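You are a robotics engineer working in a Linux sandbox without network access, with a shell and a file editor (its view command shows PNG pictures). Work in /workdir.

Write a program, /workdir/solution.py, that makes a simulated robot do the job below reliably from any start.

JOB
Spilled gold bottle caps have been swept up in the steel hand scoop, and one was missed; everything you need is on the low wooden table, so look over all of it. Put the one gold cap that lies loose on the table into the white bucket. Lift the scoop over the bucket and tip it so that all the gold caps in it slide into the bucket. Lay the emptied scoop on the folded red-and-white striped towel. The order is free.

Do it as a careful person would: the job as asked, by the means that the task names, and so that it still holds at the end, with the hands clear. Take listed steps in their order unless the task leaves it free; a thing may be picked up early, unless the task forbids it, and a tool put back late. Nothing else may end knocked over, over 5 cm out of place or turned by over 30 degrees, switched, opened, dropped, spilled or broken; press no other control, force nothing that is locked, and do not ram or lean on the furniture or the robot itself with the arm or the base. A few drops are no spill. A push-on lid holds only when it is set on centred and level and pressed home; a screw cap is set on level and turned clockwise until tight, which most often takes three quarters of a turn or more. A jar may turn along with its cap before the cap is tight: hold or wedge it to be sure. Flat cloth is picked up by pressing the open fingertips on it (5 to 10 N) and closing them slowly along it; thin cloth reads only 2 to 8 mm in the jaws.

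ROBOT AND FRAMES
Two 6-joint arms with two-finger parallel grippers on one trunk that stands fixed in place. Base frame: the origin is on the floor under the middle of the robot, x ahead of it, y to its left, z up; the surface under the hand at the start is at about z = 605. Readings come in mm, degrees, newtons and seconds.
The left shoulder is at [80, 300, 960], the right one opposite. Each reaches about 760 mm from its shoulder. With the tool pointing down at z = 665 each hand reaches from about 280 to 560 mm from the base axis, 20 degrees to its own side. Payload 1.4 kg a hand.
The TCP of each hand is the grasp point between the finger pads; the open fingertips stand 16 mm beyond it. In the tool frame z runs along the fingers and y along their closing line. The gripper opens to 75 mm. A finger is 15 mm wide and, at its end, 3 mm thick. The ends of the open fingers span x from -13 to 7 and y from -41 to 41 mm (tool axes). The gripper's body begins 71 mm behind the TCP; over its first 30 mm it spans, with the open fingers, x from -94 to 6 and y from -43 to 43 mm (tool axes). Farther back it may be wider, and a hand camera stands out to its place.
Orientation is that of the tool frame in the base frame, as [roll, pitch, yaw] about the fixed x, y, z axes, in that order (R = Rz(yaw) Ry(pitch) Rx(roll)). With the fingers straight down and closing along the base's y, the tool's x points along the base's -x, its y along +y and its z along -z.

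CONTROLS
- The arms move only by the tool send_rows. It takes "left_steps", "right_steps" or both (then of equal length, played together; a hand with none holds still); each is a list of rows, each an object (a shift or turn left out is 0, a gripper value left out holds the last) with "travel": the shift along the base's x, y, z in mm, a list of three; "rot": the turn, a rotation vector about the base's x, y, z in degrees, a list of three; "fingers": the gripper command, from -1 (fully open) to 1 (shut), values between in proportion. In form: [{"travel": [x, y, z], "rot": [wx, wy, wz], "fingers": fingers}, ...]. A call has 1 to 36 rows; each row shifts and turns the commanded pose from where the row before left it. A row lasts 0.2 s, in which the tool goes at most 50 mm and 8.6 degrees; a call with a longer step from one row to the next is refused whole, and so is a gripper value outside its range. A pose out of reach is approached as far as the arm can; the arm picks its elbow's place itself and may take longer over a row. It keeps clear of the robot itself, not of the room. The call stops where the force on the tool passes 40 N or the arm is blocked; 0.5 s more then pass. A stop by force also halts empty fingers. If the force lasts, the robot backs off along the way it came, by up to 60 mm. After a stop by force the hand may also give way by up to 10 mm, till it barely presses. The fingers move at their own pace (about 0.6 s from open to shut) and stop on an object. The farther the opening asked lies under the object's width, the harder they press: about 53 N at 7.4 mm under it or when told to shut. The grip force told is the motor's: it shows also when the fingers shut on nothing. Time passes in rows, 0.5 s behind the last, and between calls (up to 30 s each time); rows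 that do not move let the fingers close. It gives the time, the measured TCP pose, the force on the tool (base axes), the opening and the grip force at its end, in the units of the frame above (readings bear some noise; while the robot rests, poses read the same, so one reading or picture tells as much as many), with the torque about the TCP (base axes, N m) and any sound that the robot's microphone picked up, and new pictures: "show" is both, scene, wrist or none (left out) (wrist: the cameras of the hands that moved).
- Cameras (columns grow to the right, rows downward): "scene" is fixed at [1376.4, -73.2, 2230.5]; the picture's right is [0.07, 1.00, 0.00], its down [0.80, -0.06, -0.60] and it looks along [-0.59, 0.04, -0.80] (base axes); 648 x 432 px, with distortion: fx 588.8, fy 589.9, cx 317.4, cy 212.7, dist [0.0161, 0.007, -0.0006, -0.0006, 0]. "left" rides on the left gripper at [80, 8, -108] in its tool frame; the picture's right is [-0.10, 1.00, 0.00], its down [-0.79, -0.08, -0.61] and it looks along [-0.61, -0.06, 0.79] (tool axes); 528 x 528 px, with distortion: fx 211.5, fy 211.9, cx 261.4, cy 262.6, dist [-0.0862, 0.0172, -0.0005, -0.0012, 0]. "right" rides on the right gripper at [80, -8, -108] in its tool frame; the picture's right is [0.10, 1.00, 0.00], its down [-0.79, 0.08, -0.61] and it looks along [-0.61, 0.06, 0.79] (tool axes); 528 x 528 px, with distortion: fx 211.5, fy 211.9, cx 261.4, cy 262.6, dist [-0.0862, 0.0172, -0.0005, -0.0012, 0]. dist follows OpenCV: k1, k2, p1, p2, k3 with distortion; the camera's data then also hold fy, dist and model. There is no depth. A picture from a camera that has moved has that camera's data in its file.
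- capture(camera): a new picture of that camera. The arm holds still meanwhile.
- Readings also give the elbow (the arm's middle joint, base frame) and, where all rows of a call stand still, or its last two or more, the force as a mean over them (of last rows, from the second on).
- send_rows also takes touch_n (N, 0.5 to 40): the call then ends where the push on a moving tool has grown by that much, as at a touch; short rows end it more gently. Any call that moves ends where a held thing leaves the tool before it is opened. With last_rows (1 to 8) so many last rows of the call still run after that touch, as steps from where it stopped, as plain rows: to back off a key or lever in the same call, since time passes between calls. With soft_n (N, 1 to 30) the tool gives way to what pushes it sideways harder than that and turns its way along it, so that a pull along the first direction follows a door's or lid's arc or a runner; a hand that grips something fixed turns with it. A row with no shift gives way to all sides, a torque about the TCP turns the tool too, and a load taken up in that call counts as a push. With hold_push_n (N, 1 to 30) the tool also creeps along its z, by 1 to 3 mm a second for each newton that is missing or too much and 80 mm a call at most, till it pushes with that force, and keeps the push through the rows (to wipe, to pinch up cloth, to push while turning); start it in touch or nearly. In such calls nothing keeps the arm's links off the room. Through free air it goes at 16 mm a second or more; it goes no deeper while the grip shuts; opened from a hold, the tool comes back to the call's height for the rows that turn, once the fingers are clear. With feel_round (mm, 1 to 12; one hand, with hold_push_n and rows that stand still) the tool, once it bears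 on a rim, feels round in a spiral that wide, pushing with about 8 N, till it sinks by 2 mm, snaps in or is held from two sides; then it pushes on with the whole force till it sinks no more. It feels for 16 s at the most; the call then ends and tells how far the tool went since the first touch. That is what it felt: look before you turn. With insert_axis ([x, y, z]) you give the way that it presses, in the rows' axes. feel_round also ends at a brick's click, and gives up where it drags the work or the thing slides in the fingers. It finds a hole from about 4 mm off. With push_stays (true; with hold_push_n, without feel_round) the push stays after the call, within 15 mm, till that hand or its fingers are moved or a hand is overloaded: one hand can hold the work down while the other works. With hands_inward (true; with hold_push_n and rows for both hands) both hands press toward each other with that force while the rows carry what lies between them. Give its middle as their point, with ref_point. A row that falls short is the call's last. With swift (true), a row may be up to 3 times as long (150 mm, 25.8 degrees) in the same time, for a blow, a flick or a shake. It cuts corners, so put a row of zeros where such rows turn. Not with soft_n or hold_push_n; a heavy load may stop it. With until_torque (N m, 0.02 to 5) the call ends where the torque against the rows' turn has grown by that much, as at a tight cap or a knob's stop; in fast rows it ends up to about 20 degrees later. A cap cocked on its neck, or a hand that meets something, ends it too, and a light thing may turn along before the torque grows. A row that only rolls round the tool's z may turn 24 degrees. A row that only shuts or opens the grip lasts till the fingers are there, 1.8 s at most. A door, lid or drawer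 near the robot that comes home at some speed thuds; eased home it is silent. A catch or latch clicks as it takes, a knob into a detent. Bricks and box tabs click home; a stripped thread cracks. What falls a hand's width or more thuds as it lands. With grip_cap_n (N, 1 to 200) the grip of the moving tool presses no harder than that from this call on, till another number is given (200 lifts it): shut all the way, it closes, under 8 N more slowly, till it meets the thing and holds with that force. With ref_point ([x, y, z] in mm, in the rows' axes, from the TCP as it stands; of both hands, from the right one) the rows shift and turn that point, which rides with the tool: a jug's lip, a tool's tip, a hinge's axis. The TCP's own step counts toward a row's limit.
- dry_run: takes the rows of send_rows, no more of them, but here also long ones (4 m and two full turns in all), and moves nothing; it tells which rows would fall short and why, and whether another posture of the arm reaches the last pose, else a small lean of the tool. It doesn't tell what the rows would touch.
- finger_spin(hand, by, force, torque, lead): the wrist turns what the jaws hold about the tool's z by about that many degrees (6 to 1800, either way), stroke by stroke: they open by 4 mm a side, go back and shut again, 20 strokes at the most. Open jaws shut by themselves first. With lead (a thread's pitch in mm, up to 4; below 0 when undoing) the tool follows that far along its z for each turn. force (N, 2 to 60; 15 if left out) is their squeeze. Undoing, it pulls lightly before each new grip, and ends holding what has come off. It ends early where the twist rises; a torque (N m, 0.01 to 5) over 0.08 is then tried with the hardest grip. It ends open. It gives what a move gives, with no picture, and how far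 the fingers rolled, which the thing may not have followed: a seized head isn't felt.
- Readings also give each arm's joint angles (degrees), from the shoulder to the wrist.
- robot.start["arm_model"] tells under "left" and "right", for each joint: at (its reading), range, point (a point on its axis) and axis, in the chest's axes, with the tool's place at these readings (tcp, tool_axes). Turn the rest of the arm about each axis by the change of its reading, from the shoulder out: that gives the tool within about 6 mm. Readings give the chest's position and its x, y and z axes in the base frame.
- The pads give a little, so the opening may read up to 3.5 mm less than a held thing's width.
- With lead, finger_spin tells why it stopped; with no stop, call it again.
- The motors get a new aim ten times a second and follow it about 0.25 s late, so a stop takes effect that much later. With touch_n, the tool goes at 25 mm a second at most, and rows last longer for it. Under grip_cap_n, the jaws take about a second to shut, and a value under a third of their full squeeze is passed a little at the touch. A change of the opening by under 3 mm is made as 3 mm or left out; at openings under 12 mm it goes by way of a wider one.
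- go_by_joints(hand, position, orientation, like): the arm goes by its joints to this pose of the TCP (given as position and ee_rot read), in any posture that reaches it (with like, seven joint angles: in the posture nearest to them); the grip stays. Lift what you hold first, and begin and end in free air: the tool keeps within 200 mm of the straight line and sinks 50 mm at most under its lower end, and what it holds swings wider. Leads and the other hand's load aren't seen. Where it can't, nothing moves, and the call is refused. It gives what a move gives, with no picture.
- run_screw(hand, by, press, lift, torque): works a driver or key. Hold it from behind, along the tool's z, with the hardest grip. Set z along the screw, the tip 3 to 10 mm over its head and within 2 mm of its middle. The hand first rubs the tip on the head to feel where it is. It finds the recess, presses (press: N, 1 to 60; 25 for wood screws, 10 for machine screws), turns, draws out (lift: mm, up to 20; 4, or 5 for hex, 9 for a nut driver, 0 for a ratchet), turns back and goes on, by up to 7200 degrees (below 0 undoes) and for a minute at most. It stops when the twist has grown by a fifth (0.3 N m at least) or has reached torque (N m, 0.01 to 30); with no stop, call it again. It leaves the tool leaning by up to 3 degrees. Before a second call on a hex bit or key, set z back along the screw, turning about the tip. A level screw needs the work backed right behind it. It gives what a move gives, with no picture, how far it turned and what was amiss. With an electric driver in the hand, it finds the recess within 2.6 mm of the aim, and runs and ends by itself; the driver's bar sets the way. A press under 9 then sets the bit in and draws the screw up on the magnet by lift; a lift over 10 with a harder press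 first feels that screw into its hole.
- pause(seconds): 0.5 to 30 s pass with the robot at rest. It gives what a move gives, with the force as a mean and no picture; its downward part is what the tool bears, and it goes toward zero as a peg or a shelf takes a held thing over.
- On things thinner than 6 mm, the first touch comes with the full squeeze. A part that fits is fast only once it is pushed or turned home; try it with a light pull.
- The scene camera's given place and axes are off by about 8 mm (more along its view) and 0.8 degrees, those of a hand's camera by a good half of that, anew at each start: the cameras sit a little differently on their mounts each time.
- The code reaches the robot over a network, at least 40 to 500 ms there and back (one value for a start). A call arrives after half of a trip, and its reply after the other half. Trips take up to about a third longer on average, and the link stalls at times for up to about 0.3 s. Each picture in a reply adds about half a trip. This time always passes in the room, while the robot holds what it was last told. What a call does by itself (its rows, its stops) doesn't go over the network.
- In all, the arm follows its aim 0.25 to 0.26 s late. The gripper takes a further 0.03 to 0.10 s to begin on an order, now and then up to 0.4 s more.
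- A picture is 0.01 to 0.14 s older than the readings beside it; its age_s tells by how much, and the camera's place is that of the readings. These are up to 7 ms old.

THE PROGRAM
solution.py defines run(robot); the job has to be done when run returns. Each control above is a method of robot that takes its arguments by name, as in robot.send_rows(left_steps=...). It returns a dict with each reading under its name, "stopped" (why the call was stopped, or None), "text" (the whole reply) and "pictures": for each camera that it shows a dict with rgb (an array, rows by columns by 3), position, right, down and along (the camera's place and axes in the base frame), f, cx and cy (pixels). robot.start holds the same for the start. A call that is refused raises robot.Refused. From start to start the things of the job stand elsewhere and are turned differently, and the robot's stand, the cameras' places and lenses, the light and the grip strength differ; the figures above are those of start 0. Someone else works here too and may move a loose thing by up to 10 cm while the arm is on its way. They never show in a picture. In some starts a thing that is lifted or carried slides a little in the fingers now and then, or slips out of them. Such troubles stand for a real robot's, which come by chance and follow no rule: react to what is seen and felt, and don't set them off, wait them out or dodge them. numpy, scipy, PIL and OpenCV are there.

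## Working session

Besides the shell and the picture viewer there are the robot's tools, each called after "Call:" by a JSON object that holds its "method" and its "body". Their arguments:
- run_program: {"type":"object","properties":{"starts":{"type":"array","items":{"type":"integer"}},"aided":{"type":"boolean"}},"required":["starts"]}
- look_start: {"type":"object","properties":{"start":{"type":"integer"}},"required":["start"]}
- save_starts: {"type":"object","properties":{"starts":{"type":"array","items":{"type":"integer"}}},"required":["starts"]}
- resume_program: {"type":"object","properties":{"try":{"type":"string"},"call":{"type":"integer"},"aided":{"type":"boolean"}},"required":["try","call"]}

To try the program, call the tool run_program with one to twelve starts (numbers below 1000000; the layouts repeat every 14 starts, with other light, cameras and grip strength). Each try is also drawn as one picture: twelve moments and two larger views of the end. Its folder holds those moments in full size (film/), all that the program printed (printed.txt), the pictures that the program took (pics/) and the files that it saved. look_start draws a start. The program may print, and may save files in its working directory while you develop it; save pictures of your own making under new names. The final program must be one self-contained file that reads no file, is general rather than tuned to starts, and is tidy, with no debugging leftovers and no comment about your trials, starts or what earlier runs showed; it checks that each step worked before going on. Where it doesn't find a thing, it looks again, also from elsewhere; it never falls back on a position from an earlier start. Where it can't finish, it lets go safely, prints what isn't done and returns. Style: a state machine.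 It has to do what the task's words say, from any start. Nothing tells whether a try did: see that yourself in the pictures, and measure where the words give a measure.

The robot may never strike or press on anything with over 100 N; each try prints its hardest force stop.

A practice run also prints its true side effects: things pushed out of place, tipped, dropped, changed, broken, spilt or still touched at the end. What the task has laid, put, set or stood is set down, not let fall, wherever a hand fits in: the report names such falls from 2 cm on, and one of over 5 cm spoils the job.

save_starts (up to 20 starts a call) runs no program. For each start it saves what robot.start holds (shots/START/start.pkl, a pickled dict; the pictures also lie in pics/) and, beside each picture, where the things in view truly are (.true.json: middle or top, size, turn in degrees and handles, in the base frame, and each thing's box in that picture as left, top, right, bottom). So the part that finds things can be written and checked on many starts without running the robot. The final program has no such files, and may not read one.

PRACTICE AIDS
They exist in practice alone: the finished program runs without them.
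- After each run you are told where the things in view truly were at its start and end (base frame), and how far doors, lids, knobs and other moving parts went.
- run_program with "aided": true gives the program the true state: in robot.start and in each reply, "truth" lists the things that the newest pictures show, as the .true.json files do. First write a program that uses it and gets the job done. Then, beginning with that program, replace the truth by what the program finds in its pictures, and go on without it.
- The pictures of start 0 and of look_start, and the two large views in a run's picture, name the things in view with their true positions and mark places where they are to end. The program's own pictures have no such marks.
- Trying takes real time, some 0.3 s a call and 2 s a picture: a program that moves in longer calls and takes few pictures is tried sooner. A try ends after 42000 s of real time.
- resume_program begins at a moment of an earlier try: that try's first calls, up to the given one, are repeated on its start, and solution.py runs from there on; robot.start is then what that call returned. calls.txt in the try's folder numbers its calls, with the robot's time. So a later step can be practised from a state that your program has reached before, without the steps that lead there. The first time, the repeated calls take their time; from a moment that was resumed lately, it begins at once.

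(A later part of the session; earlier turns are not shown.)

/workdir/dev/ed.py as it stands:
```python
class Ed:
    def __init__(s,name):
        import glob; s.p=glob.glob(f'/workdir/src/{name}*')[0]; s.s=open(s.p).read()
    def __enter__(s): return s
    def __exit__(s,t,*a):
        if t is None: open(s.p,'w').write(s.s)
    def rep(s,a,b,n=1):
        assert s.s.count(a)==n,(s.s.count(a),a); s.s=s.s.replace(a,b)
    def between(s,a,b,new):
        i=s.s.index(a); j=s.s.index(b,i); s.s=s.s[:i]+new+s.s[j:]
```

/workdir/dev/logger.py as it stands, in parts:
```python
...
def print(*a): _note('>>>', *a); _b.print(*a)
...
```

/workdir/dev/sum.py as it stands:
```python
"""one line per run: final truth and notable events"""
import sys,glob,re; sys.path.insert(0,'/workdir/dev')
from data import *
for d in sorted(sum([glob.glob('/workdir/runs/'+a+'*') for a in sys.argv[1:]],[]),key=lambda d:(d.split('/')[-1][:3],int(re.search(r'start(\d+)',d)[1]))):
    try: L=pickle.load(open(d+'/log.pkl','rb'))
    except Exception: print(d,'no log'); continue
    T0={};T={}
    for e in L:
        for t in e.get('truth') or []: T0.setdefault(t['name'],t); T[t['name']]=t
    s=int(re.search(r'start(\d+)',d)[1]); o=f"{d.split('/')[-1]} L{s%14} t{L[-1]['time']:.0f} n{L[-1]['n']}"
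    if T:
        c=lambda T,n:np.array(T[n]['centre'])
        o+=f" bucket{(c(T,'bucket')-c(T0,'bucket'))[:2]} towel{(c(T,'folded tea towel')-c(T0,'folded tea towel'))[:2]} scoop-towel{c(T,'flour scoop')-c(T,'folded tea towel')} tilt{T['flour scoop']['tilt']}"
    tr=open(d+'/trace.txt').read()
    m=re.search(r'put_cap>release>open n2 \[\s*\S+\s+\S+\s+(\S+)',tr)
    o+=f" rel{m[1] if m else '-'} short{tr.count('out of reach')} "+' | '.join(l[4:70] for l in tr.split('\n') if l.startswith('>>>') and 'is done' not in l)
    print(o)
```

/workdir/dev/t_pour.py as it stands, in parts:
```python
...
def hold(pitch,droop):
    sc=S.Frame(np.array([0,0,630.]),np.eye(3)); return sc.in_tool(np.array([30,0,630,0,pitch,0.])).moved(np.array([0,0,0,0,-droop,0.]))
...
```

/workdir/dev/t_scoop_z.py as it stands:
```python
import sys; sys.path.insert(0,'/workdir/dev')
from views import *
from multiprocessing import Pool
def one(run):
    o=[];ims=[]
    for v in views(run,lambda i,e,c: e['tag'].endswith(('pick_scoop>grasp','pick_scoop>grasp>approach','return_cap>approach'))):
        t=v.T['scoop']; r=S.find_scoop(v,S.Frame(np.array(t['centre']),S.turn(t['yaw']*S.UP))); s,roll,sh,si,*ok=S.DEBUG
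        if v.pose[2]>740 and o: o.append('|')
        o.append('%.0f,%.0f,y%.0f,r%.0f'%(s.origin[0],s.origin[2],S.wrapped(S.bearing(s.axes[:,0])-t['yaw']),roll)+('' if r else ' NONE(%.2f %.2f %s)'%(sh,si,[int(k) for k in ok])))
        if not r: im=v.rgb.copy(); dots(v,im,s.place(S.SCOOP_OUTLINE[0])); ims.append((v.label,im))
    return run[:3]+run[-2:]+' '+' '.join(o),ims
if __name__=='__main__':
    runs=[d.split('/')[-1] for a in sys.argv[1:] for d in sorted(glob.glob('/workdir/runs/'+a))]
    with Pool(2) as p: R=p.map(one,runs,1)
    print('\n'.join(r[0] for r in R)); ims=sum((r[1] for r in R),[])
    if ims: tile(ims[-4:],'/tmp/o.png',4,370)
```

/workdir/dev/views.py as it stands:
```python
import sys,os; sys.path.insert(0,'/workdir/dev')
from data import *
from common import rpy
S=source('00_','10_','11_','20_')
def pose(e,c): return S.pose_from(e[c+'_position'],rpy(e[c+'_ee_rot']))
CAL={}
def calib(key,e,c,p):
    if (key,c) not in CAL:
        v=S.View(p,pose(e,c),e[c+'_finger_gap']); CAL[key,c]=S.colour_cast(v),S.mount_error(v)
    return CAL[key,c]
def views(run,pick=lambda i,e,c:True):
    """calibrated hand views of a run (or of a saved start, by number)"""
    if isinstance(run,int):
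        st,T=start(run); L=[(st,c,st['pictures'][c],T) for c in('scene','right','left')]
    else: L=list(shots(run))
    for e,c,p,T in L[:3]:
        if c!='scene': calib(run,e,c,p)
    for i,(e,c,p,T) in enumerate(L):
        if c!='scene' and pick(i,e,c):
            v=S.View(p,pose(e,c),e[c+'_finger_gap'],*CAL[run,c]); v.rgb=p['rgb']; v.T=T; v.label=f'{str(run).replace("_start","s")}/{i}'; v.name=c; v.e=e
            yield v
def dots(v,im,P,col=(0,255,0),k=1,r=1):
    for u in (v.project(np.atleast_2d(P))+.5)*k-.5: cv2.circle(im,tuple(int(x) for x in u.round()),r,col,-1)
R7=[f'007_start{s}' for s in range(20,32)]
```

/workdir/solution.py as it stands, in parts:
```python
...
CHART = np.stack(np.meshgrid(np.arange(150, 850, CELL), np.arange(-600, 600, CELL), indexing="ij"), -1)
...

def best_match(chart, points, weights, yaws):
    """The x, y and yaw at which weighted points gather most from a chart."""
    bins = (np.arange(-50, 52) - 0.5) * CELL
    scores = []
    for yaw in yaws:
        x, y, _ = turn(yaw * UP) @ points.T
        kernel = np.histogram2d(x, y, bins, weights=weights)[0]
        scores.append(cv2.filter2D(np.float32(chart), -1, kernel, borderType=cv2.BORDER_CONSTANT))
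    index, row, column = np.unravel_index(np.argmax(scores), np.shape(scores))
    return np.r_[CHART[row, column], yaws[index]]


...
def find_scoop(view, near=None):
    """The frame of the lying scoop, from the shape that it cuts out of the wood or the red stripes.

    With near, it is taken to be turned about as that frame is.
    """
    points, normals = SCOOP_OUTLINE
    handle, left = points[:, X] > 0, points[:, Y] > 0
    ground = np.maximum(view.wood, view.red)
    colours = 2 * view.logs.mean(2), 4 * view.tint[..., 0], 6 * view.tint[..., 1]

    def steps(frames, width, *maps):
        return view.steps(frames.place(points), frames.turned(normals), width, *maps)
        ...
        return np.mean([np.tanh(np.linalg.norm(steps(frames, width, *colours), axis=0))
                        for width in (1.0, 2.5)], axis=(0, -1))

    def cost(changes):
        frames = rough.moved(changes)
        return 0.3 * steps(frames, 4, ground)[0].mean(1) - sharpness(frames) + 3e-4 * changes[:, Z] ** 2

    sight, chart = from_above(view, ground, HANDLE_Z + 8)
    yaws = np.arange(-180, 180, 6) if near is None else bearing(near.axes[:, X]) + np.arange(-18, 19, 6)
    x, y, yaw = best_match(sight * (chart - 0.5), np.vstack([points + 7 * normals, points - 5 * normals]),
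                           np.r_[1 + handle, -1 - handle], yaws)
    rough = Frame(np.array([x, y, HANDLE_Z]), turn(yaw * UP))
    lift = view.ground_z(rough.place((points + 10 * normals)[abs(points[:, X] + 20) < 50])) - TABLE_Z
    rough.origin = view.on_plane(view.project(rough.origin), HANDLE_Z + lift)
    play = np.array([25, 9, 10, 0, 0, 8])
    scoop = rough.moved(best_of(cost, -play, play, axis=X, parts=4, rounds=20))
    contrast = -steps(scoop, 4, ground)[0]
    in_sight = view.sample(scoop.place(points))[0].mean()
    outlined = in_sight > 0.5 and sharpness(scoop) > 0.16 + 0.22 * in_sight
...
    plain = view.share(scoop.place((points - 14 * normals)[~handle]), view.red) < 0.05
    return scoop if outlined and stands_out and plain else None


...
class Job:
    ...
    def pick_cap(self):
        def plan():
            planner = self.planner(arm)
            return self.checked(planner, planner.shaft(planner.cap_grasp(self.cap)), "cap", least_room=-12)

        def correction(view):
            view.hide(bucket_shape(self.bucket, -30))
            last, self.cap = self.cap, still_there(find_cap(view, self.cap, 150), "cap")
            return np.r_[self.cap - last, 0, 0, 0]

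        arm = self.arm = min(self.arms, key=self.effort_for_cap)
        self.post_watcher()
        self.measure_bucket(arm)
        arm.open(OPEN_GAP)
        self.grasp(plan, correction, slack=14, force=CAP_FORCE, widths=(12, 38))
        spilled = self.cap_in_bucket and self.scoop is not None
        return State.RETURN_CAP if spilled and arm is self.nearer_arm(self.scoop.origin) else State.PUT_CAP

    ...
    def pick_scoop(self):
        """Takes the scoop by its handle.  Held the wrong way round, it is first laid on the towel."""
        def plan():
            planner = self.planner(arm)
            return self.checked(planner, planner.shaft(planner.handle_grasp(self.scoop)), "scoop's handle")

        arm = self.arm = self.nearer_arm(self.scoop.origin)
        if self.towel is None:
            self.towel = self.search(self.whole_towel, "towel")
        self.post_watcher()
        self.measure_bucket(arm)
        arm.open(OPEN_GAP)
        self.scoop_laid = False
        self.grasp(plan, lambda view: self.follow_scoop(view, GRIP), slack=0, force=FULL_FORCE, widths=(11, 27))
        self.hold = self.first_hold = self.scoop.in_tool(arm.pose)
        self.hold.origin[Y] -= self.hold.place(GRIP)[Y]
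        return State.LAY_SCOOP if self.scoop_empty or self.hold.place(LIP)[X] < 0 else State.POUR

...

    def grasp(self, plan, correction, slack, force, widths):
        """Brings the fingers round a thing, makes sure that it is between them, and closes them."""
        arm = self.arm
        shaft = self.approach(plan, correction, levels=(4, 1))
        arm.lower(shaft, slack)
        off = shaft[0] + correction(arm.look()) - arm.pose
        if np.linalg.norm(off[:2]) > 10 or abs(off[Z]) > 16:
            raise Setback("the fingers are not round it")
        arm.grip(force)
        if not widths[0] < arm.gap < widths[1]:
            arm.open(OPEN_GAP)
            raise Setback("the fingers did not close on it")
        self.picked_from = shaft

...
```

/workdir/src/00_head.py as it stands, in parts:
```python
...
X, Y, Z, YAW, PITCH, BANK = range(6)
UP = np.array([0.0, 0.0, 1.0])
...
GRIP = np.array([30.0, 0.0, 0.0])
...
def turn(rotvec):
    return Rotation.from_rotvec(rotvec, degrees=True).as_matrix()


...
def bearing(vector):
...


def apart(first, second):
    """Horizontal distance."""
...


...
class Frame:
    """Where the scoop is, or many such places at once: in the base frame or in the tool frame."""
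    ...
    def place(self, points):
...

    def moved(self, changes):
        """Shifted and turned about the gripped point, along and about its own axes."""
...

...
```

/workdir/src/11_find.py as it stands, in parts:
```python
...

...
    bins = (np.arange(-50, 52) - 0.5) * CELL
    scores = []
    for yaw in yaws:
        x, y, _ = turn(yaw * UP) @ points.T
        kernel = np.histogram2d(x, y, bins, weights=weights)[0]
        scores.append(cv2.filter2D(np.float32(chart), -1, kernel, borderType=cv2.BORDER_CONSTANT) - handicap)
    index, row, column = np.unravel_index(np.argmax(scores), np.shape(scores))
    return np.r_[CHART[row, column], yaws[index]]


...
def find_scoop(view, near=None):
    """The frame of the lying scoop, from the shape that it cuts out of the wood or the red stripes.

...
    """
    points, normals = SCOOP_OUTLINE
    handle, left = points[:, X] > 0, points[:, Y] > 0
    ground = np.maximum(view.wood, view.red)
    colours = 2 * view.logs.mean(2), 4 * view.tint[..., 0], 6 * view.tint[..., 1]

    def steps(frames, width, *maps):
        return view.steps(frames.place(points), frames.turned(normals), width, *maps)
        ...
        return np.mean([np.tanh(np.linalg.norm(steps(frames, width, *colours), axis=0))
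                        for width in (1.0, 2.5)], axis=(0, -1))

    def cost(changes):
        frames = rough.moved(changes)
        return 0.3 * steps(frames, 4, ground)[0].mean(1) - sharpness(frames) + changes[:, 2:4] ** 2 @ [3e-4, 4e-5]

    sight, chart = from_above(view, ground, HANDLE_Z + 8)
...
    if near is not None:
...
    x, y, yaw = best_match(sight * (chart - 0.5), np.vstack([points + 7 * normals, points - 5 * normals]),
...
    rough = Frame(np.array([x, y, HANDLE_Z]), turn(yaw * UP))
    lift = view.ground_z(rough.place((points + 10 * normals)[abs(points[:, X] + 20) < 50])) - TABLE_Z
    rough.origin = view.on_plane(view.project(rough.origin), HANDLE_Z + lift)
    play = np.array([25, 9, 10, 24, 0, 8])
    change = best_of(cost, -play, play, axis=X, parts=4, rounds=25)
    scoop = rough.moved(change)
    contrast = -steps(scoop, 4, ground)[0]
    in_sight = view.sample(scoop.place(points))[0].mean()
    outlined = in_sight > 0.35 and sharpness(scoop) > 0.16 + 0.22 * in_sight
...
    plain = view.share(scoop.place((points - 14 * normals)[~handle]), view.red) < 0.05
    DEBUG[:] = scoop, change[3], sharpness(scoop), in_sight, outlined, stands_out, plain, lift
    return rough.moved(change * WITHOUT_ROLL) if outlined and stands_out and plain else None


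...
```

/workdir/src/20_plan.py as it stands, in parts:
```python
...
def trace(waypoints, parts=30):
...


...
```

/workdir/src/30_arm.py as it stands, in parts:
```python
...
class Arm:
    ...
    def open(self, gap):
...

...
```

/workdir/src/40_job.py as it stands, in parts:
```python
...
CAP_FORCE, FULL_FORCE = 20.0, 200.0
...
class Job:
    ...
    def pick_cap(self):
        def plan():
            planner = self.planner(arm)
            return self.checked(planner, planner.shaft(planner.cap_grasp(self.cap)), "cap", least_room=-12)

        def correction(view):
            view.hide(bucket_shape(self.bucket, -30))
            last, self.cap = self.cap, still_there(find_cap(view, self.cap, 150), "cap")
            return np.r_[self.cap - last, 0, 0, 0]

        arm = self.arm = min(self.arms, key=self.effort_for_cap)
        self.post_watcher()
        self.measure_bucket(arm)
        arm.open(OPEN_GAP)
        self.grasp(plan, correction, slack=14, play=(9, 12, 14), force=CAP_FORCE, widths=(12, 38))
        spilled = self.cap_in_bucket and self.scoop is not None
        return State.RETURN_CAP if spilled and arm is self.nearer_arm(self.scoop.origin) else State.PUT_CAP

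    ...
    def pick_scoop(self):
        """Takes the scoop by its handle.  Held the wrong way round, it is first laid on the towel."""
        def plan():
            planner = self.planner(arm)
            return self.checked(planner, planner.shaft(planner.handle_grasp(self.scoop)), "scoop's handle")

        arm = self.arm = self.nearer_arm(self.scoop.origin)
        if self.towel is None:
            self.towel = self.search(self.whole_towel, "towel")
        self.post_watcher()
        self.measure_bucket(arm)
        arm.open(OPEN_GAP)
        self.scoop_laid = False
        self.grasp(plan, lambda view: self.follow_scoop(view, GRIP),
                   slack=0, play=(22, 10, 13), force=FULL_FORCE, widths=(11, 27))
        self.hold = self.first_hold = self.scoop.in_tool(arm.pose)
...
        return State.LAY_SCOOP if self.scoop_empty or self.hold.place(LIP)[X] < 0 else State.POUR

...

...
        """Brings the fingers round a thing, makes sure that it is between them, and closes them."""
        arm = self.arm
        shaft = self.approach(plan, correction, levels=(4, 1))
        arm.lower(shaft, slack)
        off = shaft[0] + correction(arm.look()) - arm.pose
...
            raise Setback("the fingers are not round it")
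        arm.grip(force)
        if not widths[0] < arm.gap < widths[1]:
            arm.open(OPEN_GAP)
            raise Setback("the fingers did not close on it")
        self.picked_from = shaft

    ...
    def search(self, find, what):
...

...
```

View /tmp/o.png

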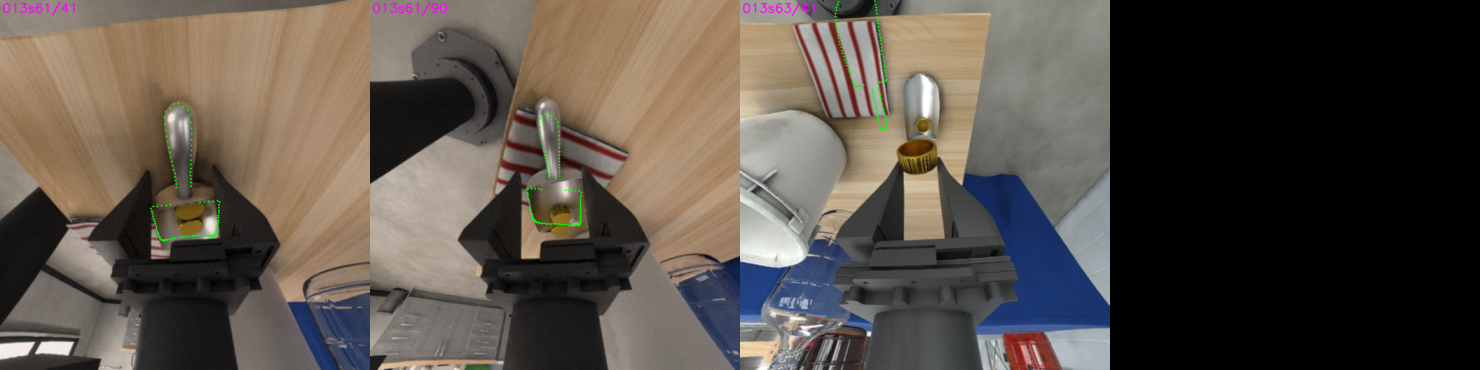

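```bash
cd /workdir && python3 - <<'EOF'
import sys; sys.path.insert(0,'dev')
from ed import Ed
with Ed('11') as e:
    e.rep('''def best_match(chart, points, weights, yaws):
    """The x, y and yaw at which weighted points gather most from a chart."""''','''def best_match(chart, points, weights, yaws, handicap=0.0):
    """The x, y and yaw at which weighted points gather most from a chart, less that cell's handicap."""''')
    e.rep("borderType=cv2.BORDER_CONSTANT))","borderType=cv2.BORDER_CONSTANT) - handicap)")
    e.between("    yaws = np.arange(-180, 180, 6) if near","    rough = Frame(",'''    yaws, handicap = np.arange(-180, 180, 6), 0.0
    if near is not None:
        yaws, handicap = bearing(near.axes[:, X]) + np.arange(-18, 19, 6), 0.35 * apart(CHART, near.origin)
    x, y, yaw = best_match(sight * (chart - 0.5), np.vstack([points + 7 * normals, points - 5 * normals]),
                           np.r_[1 + handle, -1 - handle], yaws, handicap)
''')
    e.rep("outlined = in_sight > 0.5 and","outlined = in_sight > 0.35 and")
    e.rep("stands_out = min(contrast[left].mean(), contrast[~left].mean()) > 0.12 * in_sight","stands_out = near is not None or (in_sight > 0.5 and min(contrast[left].mean(), contrast[~left].mean()) > 0.12)")
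    e.rep("With near, it is taken to be turned about as that frame is.","With near, it is taken to lie about as that frame does, and less of it need show.")
with Ed('40') as e:
    e.rep("def grasp(self, plan, correction, slack, force, widths):","def grasp(self, plan, correction, slack, play, force, widths):")
    e.rep('''        if np.linalg.norm(off[:2]) > 10 or abs(off[Z]) > 16:''','''        if (abs(off[:3] @ turn(arm.pose[YAW] * UP)) > play).any():''')
    e.rep("slack=14, force=CAP_FORCE","slack=14, play=(9, 12, 14), force=CAP_FORCE")
    e.rep("GRIP), slack=0, force=FULL_FORCE","GRIP),\n                   slack=0, play=(22, 10, 13), force=FULL_FORCE")
    e.rep("self.hold.origin[Y] -= self.hold.place(GRIP)[Y]","self.hold.origin -= self.hold.place(GRIP) * [1, 1, 0.5]")
s=open('dev/t_scoop_z.py').read().replace("S.Frame(None,S.turn(t['yaw']*S.UP))","S.Frame(np.array(t['centre']),S.turn(t['yaw']*S.UP))"); open('dev/t_scoop_z.py','w').write(s)
EOF
OMP_NUM_THREADS=1 python3 dev/t_scoop_z.py '013_start6[13]'; for r in 56 58 63 64; do echo == $r; dev/ctx 013_start$r "drill" 0 900 | grep -E ">>>|truth|grip|release" | cut -c1-130 | head -14; done
```

```text
01361 535,631,y3,r8 526,629,y2,r8 524,625,y2,r8 | 504,638,y2,r0 498,633,y3,r8 500,626,y2,r3 | 511,638,y2,r2 504,633,y2,r8 506,621,y1,r-18 | 521,638,y3,r1 514,632,y3,r7 509,626,y3,r11 | 521,638,y3,r3 514,636,y4,r15 509,625,y2,r3 | 377,650,y3,r12 380,645,y0,r-8 369,636,y-4,r-6
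01363 466,628,y1,r4 469,628,y0,r5 470,627,y-1,r2 | 460,629,y8,r4 | 467,632,y0,r-6 467,631,y0,r-3 468,630,y1,r-2
== 56
>>> drill pour
#77 t120 l g>act>grip n3 [546.1 264.3 736.5 -4 4.2 0.2] F[1.7 -0.7 0.6] g0/0 
>>> POUR: dropped
#80 t125.5 l recover>release>open n2 [522.2 256.1 920.1 -3.3 6.2 0 ] F[6.9 -1.2 1.4] g62.6/0.1 
 truth {scoop: ([535 290 626] 14 21) caps: [[572 -64 617] [-108 224 17] [490 185 613]]}
 truth {caps: [[572 -64 617] [-109 224 17] [490 185 613]]}
 truth {caps: [[572 -64 617] [-110 224 17] [490 185 613]]}
#111 t165.8 l pc>grasp>grip n3 [490.2 188.8 621.4 -5.2 -1.4 1.5] F[-3.7 0.5 5.5] g31.7/16 
 truth {towel: ([386 119 613] -88 0) caps: [[572 -64 617] [-111 224 17] [472 277 913]]}
 truth {caps: [[572 -64 617] [-111 224 17] [475 278 857]]}
 truth {caps: [[572 -64 617] [-111 224 17] [489 286 722]]}
#127 t187.2 l return_cap>release>open n2 [493.8 286.5 633.1 -2.8 -0.6 -0.1] F[-0.8 -0.6 2.4] g41/0.1 
 truth {scoop: ([535 290 626] 13 21) caps: [[572 -64 617] [-111 224 17] [494 287 621]]}
 truth {caps: [[572 -64 617] [-111 225 16] [494 287 621]]}
== 58
>>> drill pour
#107 t205.5 l g>act>grip n3 [393.7 217.6 808.8 42.6 5.5 -0.3] F[0.9 -0.3 -0.4] g0.5/0.1 
>>> POUR: dropped
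#110 t211.2 l recover>release>open n2 [392 217.9 932.2 42.6 5 0.4] F[-1.9 0.1 -1.1] g62/0 
 truth {scoop: ([436 283 630] 38 27) caps: [[579 -100 617] [366 139 638] [314 128 630]]}
 truth {scoop: ([435 283 630] 37 26) towel: ([340 170 612] -90 0) caps: [[579 -100 617] [367 138 635] [314 128 627]]}
#139 t258.4 l pc>grasp>grip n3 [307.1 120.5 634.6 -32.6 -1.1 -0.1] F[-3.3 1.5 4.7] g32/16.7 
 truth {scoop: ([436 283 630] 36 27) towel: ([341 170 613] -90 0) caps: [[579 -100 617] [365 134 638] [427 261 930]]}
 truth {caps: [[579 -100 617] [365 134 638] [428 261 866]]}
 truth {caps: [[579 -100 617] [365 134 638] [417 264 736]]}
#157 t288.6 l return_cap>release>open n2 [406.8 264.9 639.3 -14.2 0.6 0.8] F[0.4 -0.4 0.8] g41.8/0.1 
 truth {scoop: ([434 285 630] 33 27) towel: ([340 169 613] -90 0) caps: [[579 -100 617] [377 135 638] [411 275 628]]}
 truth {scoop: ([434 284 629] 32 26) towel: ([340 168 612] -90 0) caps: [[579 -100 617] [378 134 635] [410 276 627]]}
#190 t345.5 l pc>grasp>grip n3 [383.7 123 635.1 23 0.5 -1.3] F[1.1 0.3 2.2] g0/1.2 
== 63
>>> drill pour
#77 t144.2 l g>act>grip n3 [493.5 309.4 678.1 0.1 44.3 0.1] F[0.6 -0.2 -2.3] g0/46.8 
>>> POUR: dropped
#80 t152.6 l recover>release>open n2 [485.8 316.4 930.7 0.4 4.6 -0.2] F[2.6 -0.7 1.2] g61.6/0 
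 truth {scoop: ([450 316 626] -1 21) caps: [[528 -11 617] [440 321 621] [287 268 621]]}
 truth {towel: ([340 169 611] -90 0)}
#109 t199.3 l pc>grasp>grip n3 [286.5 264.5 631.9 -6.7 0.3 -1.4] F[-1.4 -0.6 8.5] g31.3/16.2 
 truth {towel: ([338 171 613] -91 0) caps: [[528 -11 617] [440 321 621] [384 324 924]]}
 truth {caps: [[528 -11 617] [440 321 621] [387 325 860]]}
>>> RETURN_CAP: the scoop is no longer there
 truth {caps: [[528 -11 617] [440 321 621] [449 37 938]]}
 truth {caps: [[528 -11 617] [440 321 621] [546 32 930]]}
#130 t238.5 l put_cap>release>open n2 [ 531 16.4 641.9 -150.2 -16.7 3.6] F[0.9 -1.4 0.4] g41.1/0.4 
 truth {caps: [[531 -13 617] [440 321 621] [552 27 625]]}
== 64
>>> drill pour
#78 t120 l g>act>grip n3 [495.5 262.1 818.6 39.9 4.4 0.5] F[1.2 1.5 0.4] g0/38.7 
>>> POUR: dropped
#81 t126.2 l recover>release>open n2 [495.1 257 924.6 0.5 3.9 0.6] F[-2 0.4 -0.9] g61.4/0.2 
 truth {scoop: ([736 951 21] 39 0) caps: [[531 -84 617] [507 184 613] [583 337 613]]}
#132 t212.2 l pc>grasp>grip n3 [505.4 178.8 621.1 -7.6 -0.6 -0.7] F[-1.8 0.1 1.4] g31.4/18.7 
 truth {caps: [[531 -84 617] [515 -36 927] [583 337 613]]}
#147 t237.2 l put_cap>release>open n2 [ 509.1 -46 628.3 -157.1 -10.4 5.4] F[4.4 -5.2 -0.8] g41.4/0.1 
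 truth {bucket: ([490 -47 737] -88 0) caps: [[528 -82 617] [512 -41 617] [583 337 613]]}
#199 t331.9 l pc>grasp>grip n3 [581.5 341 620.1 -87.9 -0.7 0.5] F[-0.6 0 2.4] g31.8/18.9 
 truth {caps: [[528 -82 617] [512 -41 617] [511 -35 924]]}
#211 t351.4 l put_cap>release>open n2 [ 509.2 -44 642.9 -157.2 -12 4.5] F[2.8 -3.1 0.3] g41.4/0.1 
 truth {caps: [[528 -82 617] [517 -43 617] [513 -40 633]]}
>>> SURVEY: the scoop is not to be seen
```

```bash
cd /workdir && python3 - <<'EOF'
import sys; sys.path.insert(0,'dev')
from ed import Ed
with Ed('11') as e:
    e.between("    DEBUG[:]","    return rough.moved(change * WITHOUT","")
    e.rep("DEBUG = []\n","")
EOF
dev/build dev/logger.py
```

```text
1308 solution.py
```

Call:
{"method": "run_program", "body": {"starts": [70,71,72,73,74,75,76,77,78,79,80,41], "aided": true}}

```text
start 70: the program ran to its end; ended at 178 s after 114 calls; force stops 0; side effects: none; picture: runs/014_start70/film.png
truly, at the start (base frame, mm): spare screw cap middle [353.0, -267.0, 613.0], turned -49.0 degrees; bucket middle [550.0, -50.0, 737.0], turned -90.0 degrees; flour scoop middle [500.0, 260.0, 626.0], turned 0.0 degrees; spare screw cap middle [500.0, 258.0, 622.0], turned -90.0 degrees; spare screw cap middle [464.0, 259.0, 621.0], turned -90.0 degrees; folded tea towel middle [390.0, 120.0, 613.0], turned -90.0 degrees; bucket handle middle [417.0, -50.0, 843.0], turned to 93.0 degrees (shut 93.0, open -93.0)
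truly, at the end (base frame, mm): spare screw cap middle [571.0, -63.0, 617.0], turned 98.0 degrees; bucket middle [550.0, -50.0, 737.0], turned -90.0 degrees; flour scoop middle [378.0, 131.0, 643.0], turned 54.0 degrees; spare screw cap middle [496.0, -115.0, 625.0], turned 164.0 degrees; spare screw cap middle [483.0, -89.0, 617.0], turned -79.0 degrees; folded tea towel middle [390.0, 120.0, 613.0], turned -90.0 degrees; bucket handle middle [417.0, -50.0, 843.0], turned to 93.0 degrees (shut 93.0, open -93.0)
truly, parts that move: bucket handle turns from 93 (shut) to -93 (open) degrees: 93 at the start, 93 to 93 on the way, 93 at the end
The job is done.

start 71: the program ran to its end; ended at 234 s after 119 calls; force stops 0; side effects: none; picture: runs/014_start71/film.png
truly, at the start (base frame, mm): spare screw cap middle [444.0, -321.0, 613.0], turned -10.0 degrees; bucket middle [500.0, -100.0, 737.0], turned -90.0 degrees; flour scoop middle [450.0, 210.0, 626.0], turned 0.0 degrees; spare screw cap middle [450.0, 208.0, 622.0], turned -90.0 degrees; spare screw cap middle [414.0, 209.0, 621.0], turned -90.0 degrees; folded tea towel middle [340.0, 70.0, 613.0], turned -90.0 degrees; bucket handle middle [367.0, -100.0, 843.0], turned to 93.0 degrees (shut 93.0, open -93.0)
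truly, at the end (base frame, mm): spare screw cap middle [531.0, -145.0, 617.0], turned 153.0 degrees; bucket middle [499.0, -100.0, 737.0], turned -90.0 degrees; flour scoop middle [346.0, 74.0, 642.0], turned 60.0 degrees; spare screw cap middle [449.0, -73.0, 617.0], turned 39.0 degrees; spare screw cap middle [504.0, -121.0, 617.0], turned -26.0 degrees; folded tea towel middle [340.0, 70.0, 613.0], turned -90.0 degrees; bucket handle middle [367.0, -100.0, 843.0], turned to 93.0 degrees (shut 93.0, open -93.0)
truly, parts that move: bucket handle turns from 93 (shut) to -93 (open) degrees: 93 at the start, 93 to 93 on the way, 93 at the end
The job is done.

start 72: the program ran to its end; ended at 343 s after 185 calls; force stops 0; side effects: none; picture: runs/014_start72/film.png
truly, at the start (base frame, mm): spare screw cap middle [389.0, -207.0, 613.0], turned -135.0 degrees; bucket middle [500.0, 0.0, 737.0], turned -90.0 degrees; flour scoop middle [450.0, 310.0, 626.0], turned 0.0 degrees; spare screw cap middle [450.0, 308.0, 622.0], turned -90.0 degrees; spare screw cap middle [414.0, 309.0, 621.0], turned -90.0 degrees; folded tea towel middle [340.0, 170.0, 613.0], turned -90.0 degrees; bucket handle middle [367.0, 0.0, 843.0], turned to 93.0 degrees (shut 93.0, open -93.0)
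truly, at the end (base frame, mm): bucket middle [461.0, -35.0, 737.0], turned -94.0 degrees; flour scoop middle [350.0, 165.0, 642.0], turned 36.0 degrees; folded tea towel middle [340.0, 170.0, 613.0], turned -90.0 degrees; bucket handle middle [329.0, -27.0, 843.0], turned to 93.0 degrees (shut 93.0, open -93.0)
truly, parts that move: bucket handle turns from 93 (shut) to -93 (open) degrees: 93 at the start, 93 to 93 on the way, 93 at the end
POUR: stopped in row 7 (left hand): the held thing left the tool
The job is done.

start 73: the program ran to its end; ended at 318 s after 179 calls; force stops 0; side effects: none; picture: runs/014_start73/film.png
truly, at the start (base frame, mm): spare screw cap middle [365.0, -329.0, 613.0], turned 62.0 degrees; bucket middle [511.0, -127.0, 737.0], turned -4.0 degrees; flour scoop middle [450.0, 260.0, 626.0], turned 0.0 degrees; spare screw cap middle [450.0, 258.0, 622.0], turned -90.0 degrees; spare screw cap middle [414.0, 259.0, 621.0], turned -90.0 degrees; folded tea towel middle [340.0, 120.0, 613.0], turned -90.0 degrees; bucket handle middle [501.0, -259.0, 843.0], turned to 93.0 degrees (shut 93.0, open -93.0)
truly, at the end (base frame, mm): bucket middle [428.0, -89.0, 737.0], turned 12.0 degrees; flour scoop middle [341.0, 126.0, 642.0], turned 43.0 degrees; folded tea towel middle [340.0, 120.0, 613.0], turned -90.0 degrees; bucket handle middle [455.0, -219.0, 843.0], turned to 93.0 degrees (shut 93.0, open -93.0)
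truly, parts that move: bucket handle turns from 93 (shut) to -93 (open) degrees: 93 at the start, 93 to 93 on the way, 93 at the end
POUR: stopped in row 6 (left hand): the held thing left the tool
The job is done.

start 74: the program ran to its end; ended at 217 s after 110 calls; force stops 0; side effects: none; picture: runs/014_start74/film.png
truly, at the start (base frame, mm): spare screw cap middle [501.0, -229.0, 613.0], turned 133.0 degrees; bucket middle [500.0, -50.0, 737.0], turned -90.0 degrees; flour scoop middle [450.0, 260.0, 626.0], turned 0.0 degrees; spare screw cap middle [450.0, 258.0, 622.0], turned -90.0 degrees; spare screw cap middle [414.0, 259.0, 621.0], turned -90.0 degrees; folded tea towel middle [340.0, 120.0, 613.0], turned -90.0 degrees; bucket handle middle [367.0, -50.0, 843.0], turned to 93.0 degrees (shut 93.0, open -93.0)
truly, at the end (base frame, mm): spare screw cap middle [537.0, -87.0, 617.0], turned -40.0 degrees; bucket middle [500.0, -50.0, 737.0], turned -90.0 degrees; flour scoop middle [350.0, 117.0, 642.0], turned 52.0 degrees; spare screw cap middle [513.0, -125.0, 617.0], turned 29.0 degrees; spare screw cap middle [424.0, -76.0, 617.0], turned -20.0 degrees; folded tea towel middle [340.0, 120.0, 613.0], turned -90.0 degrees; bucket handle middle [367.0, -50.0, 843.0], turned to 93.0 degrees (shut 93.0, open -93.0)
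truly, parts that move: bucket handle turns from 93 (shut) to -93 (open) degrees: 93 at the start, 93 to 93 on the way, 93 at the end
The job is done.

start 75: the program ran to its end; ended at 238 s after 136 calls; force stops 0; side effects: none; picture: runs/014_start75/film.png
truly, at the start (base frame, mm): spare screw cap middle [437.0, -258.0, 613.0], turned 36.0 degrees; bucket middle [550.0, -50.0, 737.0], turned -90.0 degrees; flour scoop middle [500.0, 260.0, 626.0], turned 0.0 degrees; spare screw cap middle [500.0, 258.0, 622.0], turned -90.0 degrees; spare screw cap middle [464.0, 259.0, 621.0], turned -90.0 degrees; folded tea towel middle [390.0, 120.0, 613.0], turned -90.0 degrees; bucket handle middle [417.0, -50.0, 843.0], turned to 93.0 degrees (shut 93.0, open -93.0)
truly, at the end (base frame, mm): spare screw cap middle [568.0, -61.0, 617.0], turned -109.0 degrees; bucket middle [550.0, -50.0, 737.0], turned -90.0 degrees; flour scoop middle [403.0, 115.0, 642.0], turned 55.0 degrees; spare screw cap middle [570.0, -101.0, 625.0], turned 123.0 degrees; spare screw cap middle [521.0, -38.0, 617.0], turned 14.0 degrees; folded tea towel middle [390.0, 120.0, 613.0], turned -90.0 degrees; bucket handle middle [417.0, -50.0, 843.0], turned to 93.0 degrees (shut 93.0, open -93.0)
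truly, parts that move: bucket handle turns from 93 (shut) to -93 (open) degrees: 93 at the start, 93 to 93 on the way, 93 at the end
PICK_CAP: the fingers are not round it
The job is done.

start 76: the program ran to its end; ended at 184 s after 106 calls; force stops 0; side effects: none; picture: runs/014_start76/film.png
truly, at the start (base frame, mm): spare screw cap middle [348.0, -255.0, 613.0], turned 3.0 degrees; bucket middle [500.0, -50.0, 737.0], turned -90.0 degrees; flour scoop middle [450.0, 260.0, 626.0], turned 0.0 degrees; spare screw cap middle [450.0, 258.0, 622.0], turned -90.0 degrees; spare screw cap middle [414.0, 259.0, 621.0], turned -90.0 degrees; folded tea towel middle [340.0, 120.0, 613.0], turned -90.0 degrees; bucket handle middle [367.0, -50.0, 843.0], turned to 93.0 degrees (shut 93.0, open -93.0)
truly, at the end (base frame, mm): bucket middle [500.0, -49.0, 737.0], turned -89.0 degrees; flour scoop middle [350.0, 119.0, 642.0], turned 50.0 degrees; folded tea towel middle [340.0, 120.0, 613.0], turned -90.0 degrees; bucket handle middle [367.0, -50.0, 843.0], turned to 93.0 degrees (shut 93.0, open -93.0)
truly, parts that move: bucket handle turns from 93 (shut) to -93 (open) degrees: 93 at the start, 93 to 93 on the way, 93 at the end
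The job is done.

start 77: the program ran to its end; ended at 191 s after 105 calls; force stops 0; side effects: none; picture: runs/014_start77/film.png
truly, at the start (base frame, mm): spare screw cap middle [395.0, -201.0, 613.0], turned 62.0 degrees; bucket middle [500.0, 0.0, 737.0], turned -90.0 degrees; flour scoop middle [450.0, 310.0, 626.0], turned 0.0 degrees; spare screw cap middle [450.0, 308.0, 622.0], turned -90.0 degrees; spare screw cap middle [414.0, 309.0, 621.0], turned -90.0 degrees; folded tea towel middle [340.0, 170.0, 613.0], turned -90.0 degrees; bucket handle middle [367.0, 0.0, 843.0], turned to 93.0 degrees (shut 93.0, open -93.0)
truly, at the end (base frame, mm): spare screw cap middle [529.0, -8.0, 617.0], turned -80.0 degrees; bucket middle [500.0, 0.0, 737.0], turned -90.0 degrees; flour scoop middle [339.0, 177.0, 642.0], turned 50.0 degrees; spare screw cap middle [439.0, 43.0, 617.0], turned 10.0 degrees; spare screw cap middle [496.0, -80.0, 625.0], turned -77.0 degrees; folded tea towel middle [340.0, 170.0, 613.0], turned -90.0 degrees; bucket handle middle [367.0, 0.0, 843.0], turned to 93.0 degrees (shut 93.0, open -93.0)
truly, parts that move: bucket handle turns from 93 (shut) to -93 (open) degrees: 93 at the start, 93 to 93 on the way, 93 at the end
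The job is done.

start 78: the program ran to its end; ended at 311 s after 182 calls; force stops 0; side effects: none; picture: runs/014_start78/film.png
truly, at the start (base frame, mm): spare screw cap middle [317.0, -263.0, 613.0], turned -74.0 degrees; bucket middle [500.0, -50.0, 737.0], turned -90.0 degrees; flour scoop middle [450.0, 260.0, 626.0], turned 0.0 degrees; spare screw cap middle [450.0, 258.0, 622.0], turned -90.0 degrees; spare screw cap middle [414.0, 259.0, 621.0], turned -90.0 degrees; folded tea towel middle [340.0, 120.0, 613.0], turned -90.0 degrees; bucket handle middle [367.0, -50.0, 843.0], turned to 93.0 degrees (shut 93.0, open -93.0)
truly, at the end (base frame, mm): bucket middle [499.0, -50.0, 737.0], turned -90.0 degrees; flour scoop middle [350.0, 131.0, 642.0], turned 68.0 degrees; folded tea towel middle [340.0, 120.0, 613.0], turned -90.0 degrees; bucket handle middle [366.0, -50.0, 843.0], turned to 93.0 degrees (shut 93.0, open -93.0)
truly, parts that move: bucket handle turns from 93 (shut) to -93 (open) degrees: 93 at the start, 93 to 93 on the way, 93 at the end
POUR: stopped in row 6 (left hand): the held thing left the tool
The job is done.

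start 79: the program ran to its end; ended at 195 s after 105 calls; force stops 0; side effects: none; picture: runs/014_start79/film.png
truly, at the start (base frame, mm): spare screw cap middle [417.0, -272.0, 613.0], turned -173.0 degrees; bucket middle [550.0, -100.0, 737.0], turned -90.0 degrees; flour scoop middle [500.0, 210.0, 626.0], turned 0.0 degrees; spare screw cap middle [500.0, 208.0, 622.0], turned -90.0 degrees; spare screw cap middle [464.0, 209.0, 621.0], turned -90.0 degrees; folded tea towel middle [390.0, 70.0, 613.0], turned -90.0 degrees; bucket handle middle [417.0, -100.0, 843.0], turned to 93.0 degrees (shut 93.0, open -93.0)
truly, at the end (base frame, mm): bucket middle [550.0, -100.0, 737.0], turned -90.0 degrees; flour scoop middle [389.0, 68.0, 642.0], turned 81.0 degrees; folded tea towel middle [390.0, 70.0, 613.0], turned -90.0 degrees; bucket handle middle [417.0, -100.0, 843.0], turned to 93.0 degrees (shut 93.0, open -93.0)
truly, parts that move: bucket handle turns from 93 (shut) to -93 (open) degrees: 93 at the start, 93 to 93 on the way, 93 at the end
The job is done.

start 80: the program ran to its end; ended at 174 s after 105 calls; force stops 0; side effects: none; picture: runs/014_start80/film.png
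truly, at the start (base frame, mm): spare screw cap middle [523.0, -227.0, 613.0], turned -90.0 degrees; bucket middle [600.0, -50.0, 737.0], turned -90.0 degrees; flour scoop middle [550.0, 260.0, 626.0], turned 0.0 degrees; spare screw cap middle [550.0, 258.0, 622.0], turned -90.0 degrees; spare screw cap middle [514.0, 259.0, 621.0], turned -90.0 degrees; folded tea towel middle [440.0, 120.0, 613.0], turned -90.0 degrees; bucket handle middle [467.0, -50.0, 843.0], turned to 93.0 degrees (shut 93.0, open -93.0)
truly, at the end (base frame, mm): bucket middle [599.0, -50.0, 737.0], turned -89.0 degrees; flour scoop middle [449.0, 117.0, 642.0], turned 49.0 degrees; folded tea towel middle [440.0, 120.0, 613.0], turned -90.0 degrees; bucket handle middle [466.0, -51.0, 843.0], turned to 93.0 degrees (shut 93.0, open -93.0)
truly, parts that move: bucket handle turns from 93 (shut) to -93 (open) degrees: 93 at the start, 93 to 93 on the way, 93 at the end
The job is done.

start 41: the program ran to its end; ended at 183 s after 111 calls; force stops 0; side effects: none; picture: runs/014_start41/film.png
truly, at the start (base frame, mm): spare screw cap middle [449.0, -345.0, 613.0], turned 21.0 degrees; bucket middle [500.0, -50.0, 737.0], turned -90.0 degrees; flour scoop middle [450.0, 260.0, 626.0], turned 0.0 degrees; spare screw cap middle [450.0, 258.0, 622.0], turned -90.0 degrees; spare screw cap middle [414.0, 259.0, 621.0], turned -90.0 degrees; folded tea towel middle [340.0, 120.0, 613.0], turned -90.0 degrees; bucket handle middle [367.0, -50.0, 843.0], turned to 93.0 degrees (shut 93.0, open -93.0)
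truly, at the end (base frame, mm): bucket middle [554.0, -66.0, 737.0], turned -92.0 degrees; flour scoop middle [348.0, 121.0, 642.0], turned 46.0 degrees; spare screw cap middle [521.0, -145.0, 625.0], turned 131.0 degrees; spare screw cap middle [498.0, -95.0, 617.0], turned 112.0 degrees; folded tea towel middle [340.0, 120.0, 613.0], turned -90.0 degrees; bucket handle middle [421.0, -62.0, 843.0], turned to 93.0 degrees (shut 93.0, open -93.0)
truly, parts that move: bucket handle turns from 93 (shut) to -93 (open) degrees: 93 at the start, 93 to 93 on the way, 93 at the end
The job is done.
```

```bash
cd /workdir && python3 - <<'EOF'
s=open('dev/sum.py').read()
s=s.replace("    tr=open(","""        cs=[[t['centre'] for t in e['truth'] if t['name']=='spare screw cap'] for e in L if e.get('truth')]; cs=[k for k in cs if len(k)==3][-1]
        o+=f" in{sum(np.linalg.norm((np.array(k)-c(T,'bucket'))[:2])<105 and 610<k[2]<660 for k in cs)}"
    tr=open(""")
open('dev/sum.py','w').write(s)
EOF
python3 dev/sum.py 014 | cut -c1-150; python3 - <<'EOF'
import glob,re
for d in sorted(glob.glob('/workdir/runs/01[0234]*')+glob.glob('/workdir/runs/007*')):
    try: L=open(d+'/trace.txt').read().split('\n')
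    except: continue
    o=[]
    for i,l in enumerate(L):
        if re.search(r'pick_scoop>.*grip n',l):
            g=re.search(r' g(\S+)',l)[1]; z=re.search(r'\[\s*\S+\s+\S+\s+(\S+)',l)[1]; n=next(k for k in L[i+1:] if re.search(r' g\d',k)); m=re.search(r'row (\d+)',n)
            o.append(f"z{z[:3]} {g}>{re.search(r' g([0-9.]+)',n)[1]}"+(f' SLIP{m[1]}' if 'left the' in n else ''))
    print(d[-11:-8]+d[-2:],' '.join(o),end=' | ')
EOF
echo; for r in 72 73 78; do dev/ctx 014_start$r "held thing left" 0 9 | grep truth; done; dev/ctx 014_start75 "not round" 14; grep -h -A3 "left the tool" runs/014_start72/calls.txt | cut -c1-400 | head -5
```

```text
014_start41 L13 t182 n111 bucket[ 54. -16.] towel[0. 0.] scoop-towel[ 8.  1. 29.] tilt0 in3 rel629.4 short0 
014_start70 L0 t178 n114 bucket[0. 0.] towel[0. 0.] scoop-towel[-12.  11.  30.] tilt25 in3 rel630.6 short0 
014_start71 L1 t232 n119 bucket[-1.  0.] towel[0. 0.] scoop-towel[ 6.  4. 29.] tilt2 in3 rel625.9 short0 
014_start72 L2 t343 n185 bucket[-39. -35.] towel[0. 0.] scoop-towel[10. -5. 29.] tilt0 in3 rel628.9 short0 POUR: stopped in row 7 (left hand): the hel
014_start73 L3 t318 n179 bucket[-83.  38.] towel[0. 0.] scoop-towel[ 1.  6. 29.] tilt0 in3 rel633.5 short0 POUR: stopped in row 6 (left hand): the hel
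014_start74 L4 t215 n110 bucket[0. 0.] towel[0. 0.] scoop-towel[10. -3. 29.] tilt2 in3 rel631.8 short0 
014_start75 L5 t237 n136 bucket[0. 0.] towel[0. 0.] scoop-towel[13. -5. 29.] tilt1 in3 rel625.1 short0 PICK_CAP: the fingers are not round it
014_start76 L6 t183 n106 bucket[0. 1.] towel[0. 0.] scoop-towel[10. -1. 29.] tilt2 in3 rel626.4 short0 
014_start77 L7 t190 n105 bucket[0. 0.] towel[0. 0.] scoop-towel[-1.  7. 29.] tilt0 in3 rel625. short0 
014_start78 L8 t311 n182 bucket[-1.  0.] towel[0. 0.] scoop-towel[10. 11. 29.] tilt2 in3 rel624.3 short0 POUR: stopped in row 6 (left hand): the held 
014_start79 L9 t194 n105 bucket[0. 0.] towel[0. 0.] scoop-towel[-1. -2. 29.] tilt1 in3 rel625.2 short0 
014_start80 L10 t173 n105 bucket[-1.  0.] towel[0. 0.] scoop-towel[ 9. -3. 29.] tilt2 in3 rel661.2 short0 
01024 z629 20.8/57.9>20.8 | 01031 z629 21.4/57.9>21.1 | 01032 z628 21.0/53.8>21.0 | 01033 z630 21.3/54.1>21.0 | 01034 z630 21.3/52.0>21.1 | 01035 z629 21.1/60.4>0.0 SLIP18 | 01036 z630 21.6/49.9>21.2 | 01037 z629 21.1/52.9>21.1 | 01235 z628 18.6/60.0>18.6 | 01238 z626 18.9/58.0>18.9 | 01239 z630 18.6/50.2>0.0 SLIP8 z624 17.9/50.3>17.9 | 01240 z629 17.6/58.7>0.0 SLIP9 z638 16.2/59.5>16.0 | 01241  | 01242 z629 19.2/53.5>19.2 | 01243 z629 19.0/59.7>19.0 | 01244 z629 19.3/56.1>19.1 | 01245 z628 19.0/58.4>19.0 | 01246 z631 18.6/54.1>18.4 | 01247  | 01248 z629 18.9/52.0>18.6 | 01356 z627 18.7/52.3>18.7 z629 18.0/53.2>18.0 | 01357 z622 19.6/60.0>0.0 SLIP6 z624 19.6/59.9>19.6 | 01358 z625 19.0/56.5>18.5 z631 17.5/56.3>17.0 | 01359 z627 18.9/58.0>18.9 z631 18.4/58.0>18.2 | 01360 z624 20.1/54.0>20.1 | 01361 z624 19.5/53.5>19.3 z637 17.7/54.2>17.3 | 01362 z629 19.0/52.0>0.0 SLIP6 z628 18.7/52.1>18.4 | 01363 z628 18.7/60.7>18.5 z631 17.9/59.6>17.9 | 01364 z628 18.5/49.8>18.1 | 01365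 z621 18.6/53.1>18.6 | 01366 z627 19.2/58.9>19.2 | 01369 z627 20.2/53.9>20.0 | 01441 z626 19.1/53.7>19.1 | 01470 z624 18.9/53.6>18.9 | 01471 z625 19.3/60.5>19.3 | 01472 z630 19.2/55.9>0.0 SLIP7 z626 20.0/56.1>20.0 | 01473 z629 17.7/58.6>0.0 SLIP6 z627 18.6/58.0>18.6 | 01474 z626 20.1/54.0>20.1 | 01475 z628 19.4/54.4>19.2 | 01476 z627 19.1/52.3>19.1 | 01477 z627 19.1/59.5>19.1 | 01478 z629 18.7/49.6>0.0 SLIP6 z628 18.6/49.7>18.6 | 01479 z628 18.6/52.8>18.6 | 01480 z628 18.0/57.9>17.6 | 
 truth {scoop: ([454 305 626] -1 0) caps: [[496 -64 617] [450 305 621] [414 304 621]]}
 truth {scoop: ([462 257 625] -1 4) caps: [[473 -125 617] [451 239 626] [422 256 621]]}
 truth {scoop: ([442 259 626] -1 0) caps: [[528 -83 617] [445 258 621] [404 258 621]]}
#18 t32 r pc>g>a n8 [ 430.6 -257.3 660 -31.2 -0 0.4] F[-3 -0.2 3.1] g62.1/0.1 
#19 right pic11 pc>g>a
 cap [ 435.1 -256.9 613 ]
#20 t33.8 r pc>g>a n3 [ 435 -256.8 659.9 -31.2 0.3 0.6] F[-3.9 -1 2.5] g62.1/0.2 
#21 t35 r pc>grasp>lower n2 [ 433 -256.2 652.2 -31.2 0.1 0.4] F[-1.6 -0.3 1.7] g62.1/0.1 
#22 t36.1 r pc>grasp>lower n2 [ 431.9 -255.5 644.1 -31.2 -0.1 0.3] F[-3.4 -0.5 2.8] g62.1/0 
#23 t37.3 r pc>grasp>lower n2 [ 432.9 -255.8 635.1 -31.2 -0.1 0.3] F[-6 0.2 4] g62.1/0 
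#24 t38.5 r pc>grasp>lower n2 [ 434.2 -255.2 627.8 -31.2 0.1 0.4] F[-5.1 0.5 4.5] g62.1/0.1 
#25 t39.7 r pc>grasp>lower n2 [ 432.8 -256 621.1 -31.3 -0.1 0.3] F[-4.2 -1.5 3.9] g62.1/0.1 
#26 t40.8 r pc>grasp>lower n2 [ 432.9 -256 620.6 -31.3 -0.6 -0.1] F[-6.2 -0.6 9.3] g62.1/0.3 
#27 t42 r pc>grasp>lower n2 [ 433.2 -256.1 621.2 -31.3 -0.6 -0.1] F[3.4 0.7 0.6] g62.1/0.4 
#28 right pic12 pc>grasp
 truth {caps: [[403 -199 613] [500 258 622] [464 259 621]]}
 cap [ 404.4 -197.3 613 ]
>>> PICK_CAP: the fingers are not round it
```

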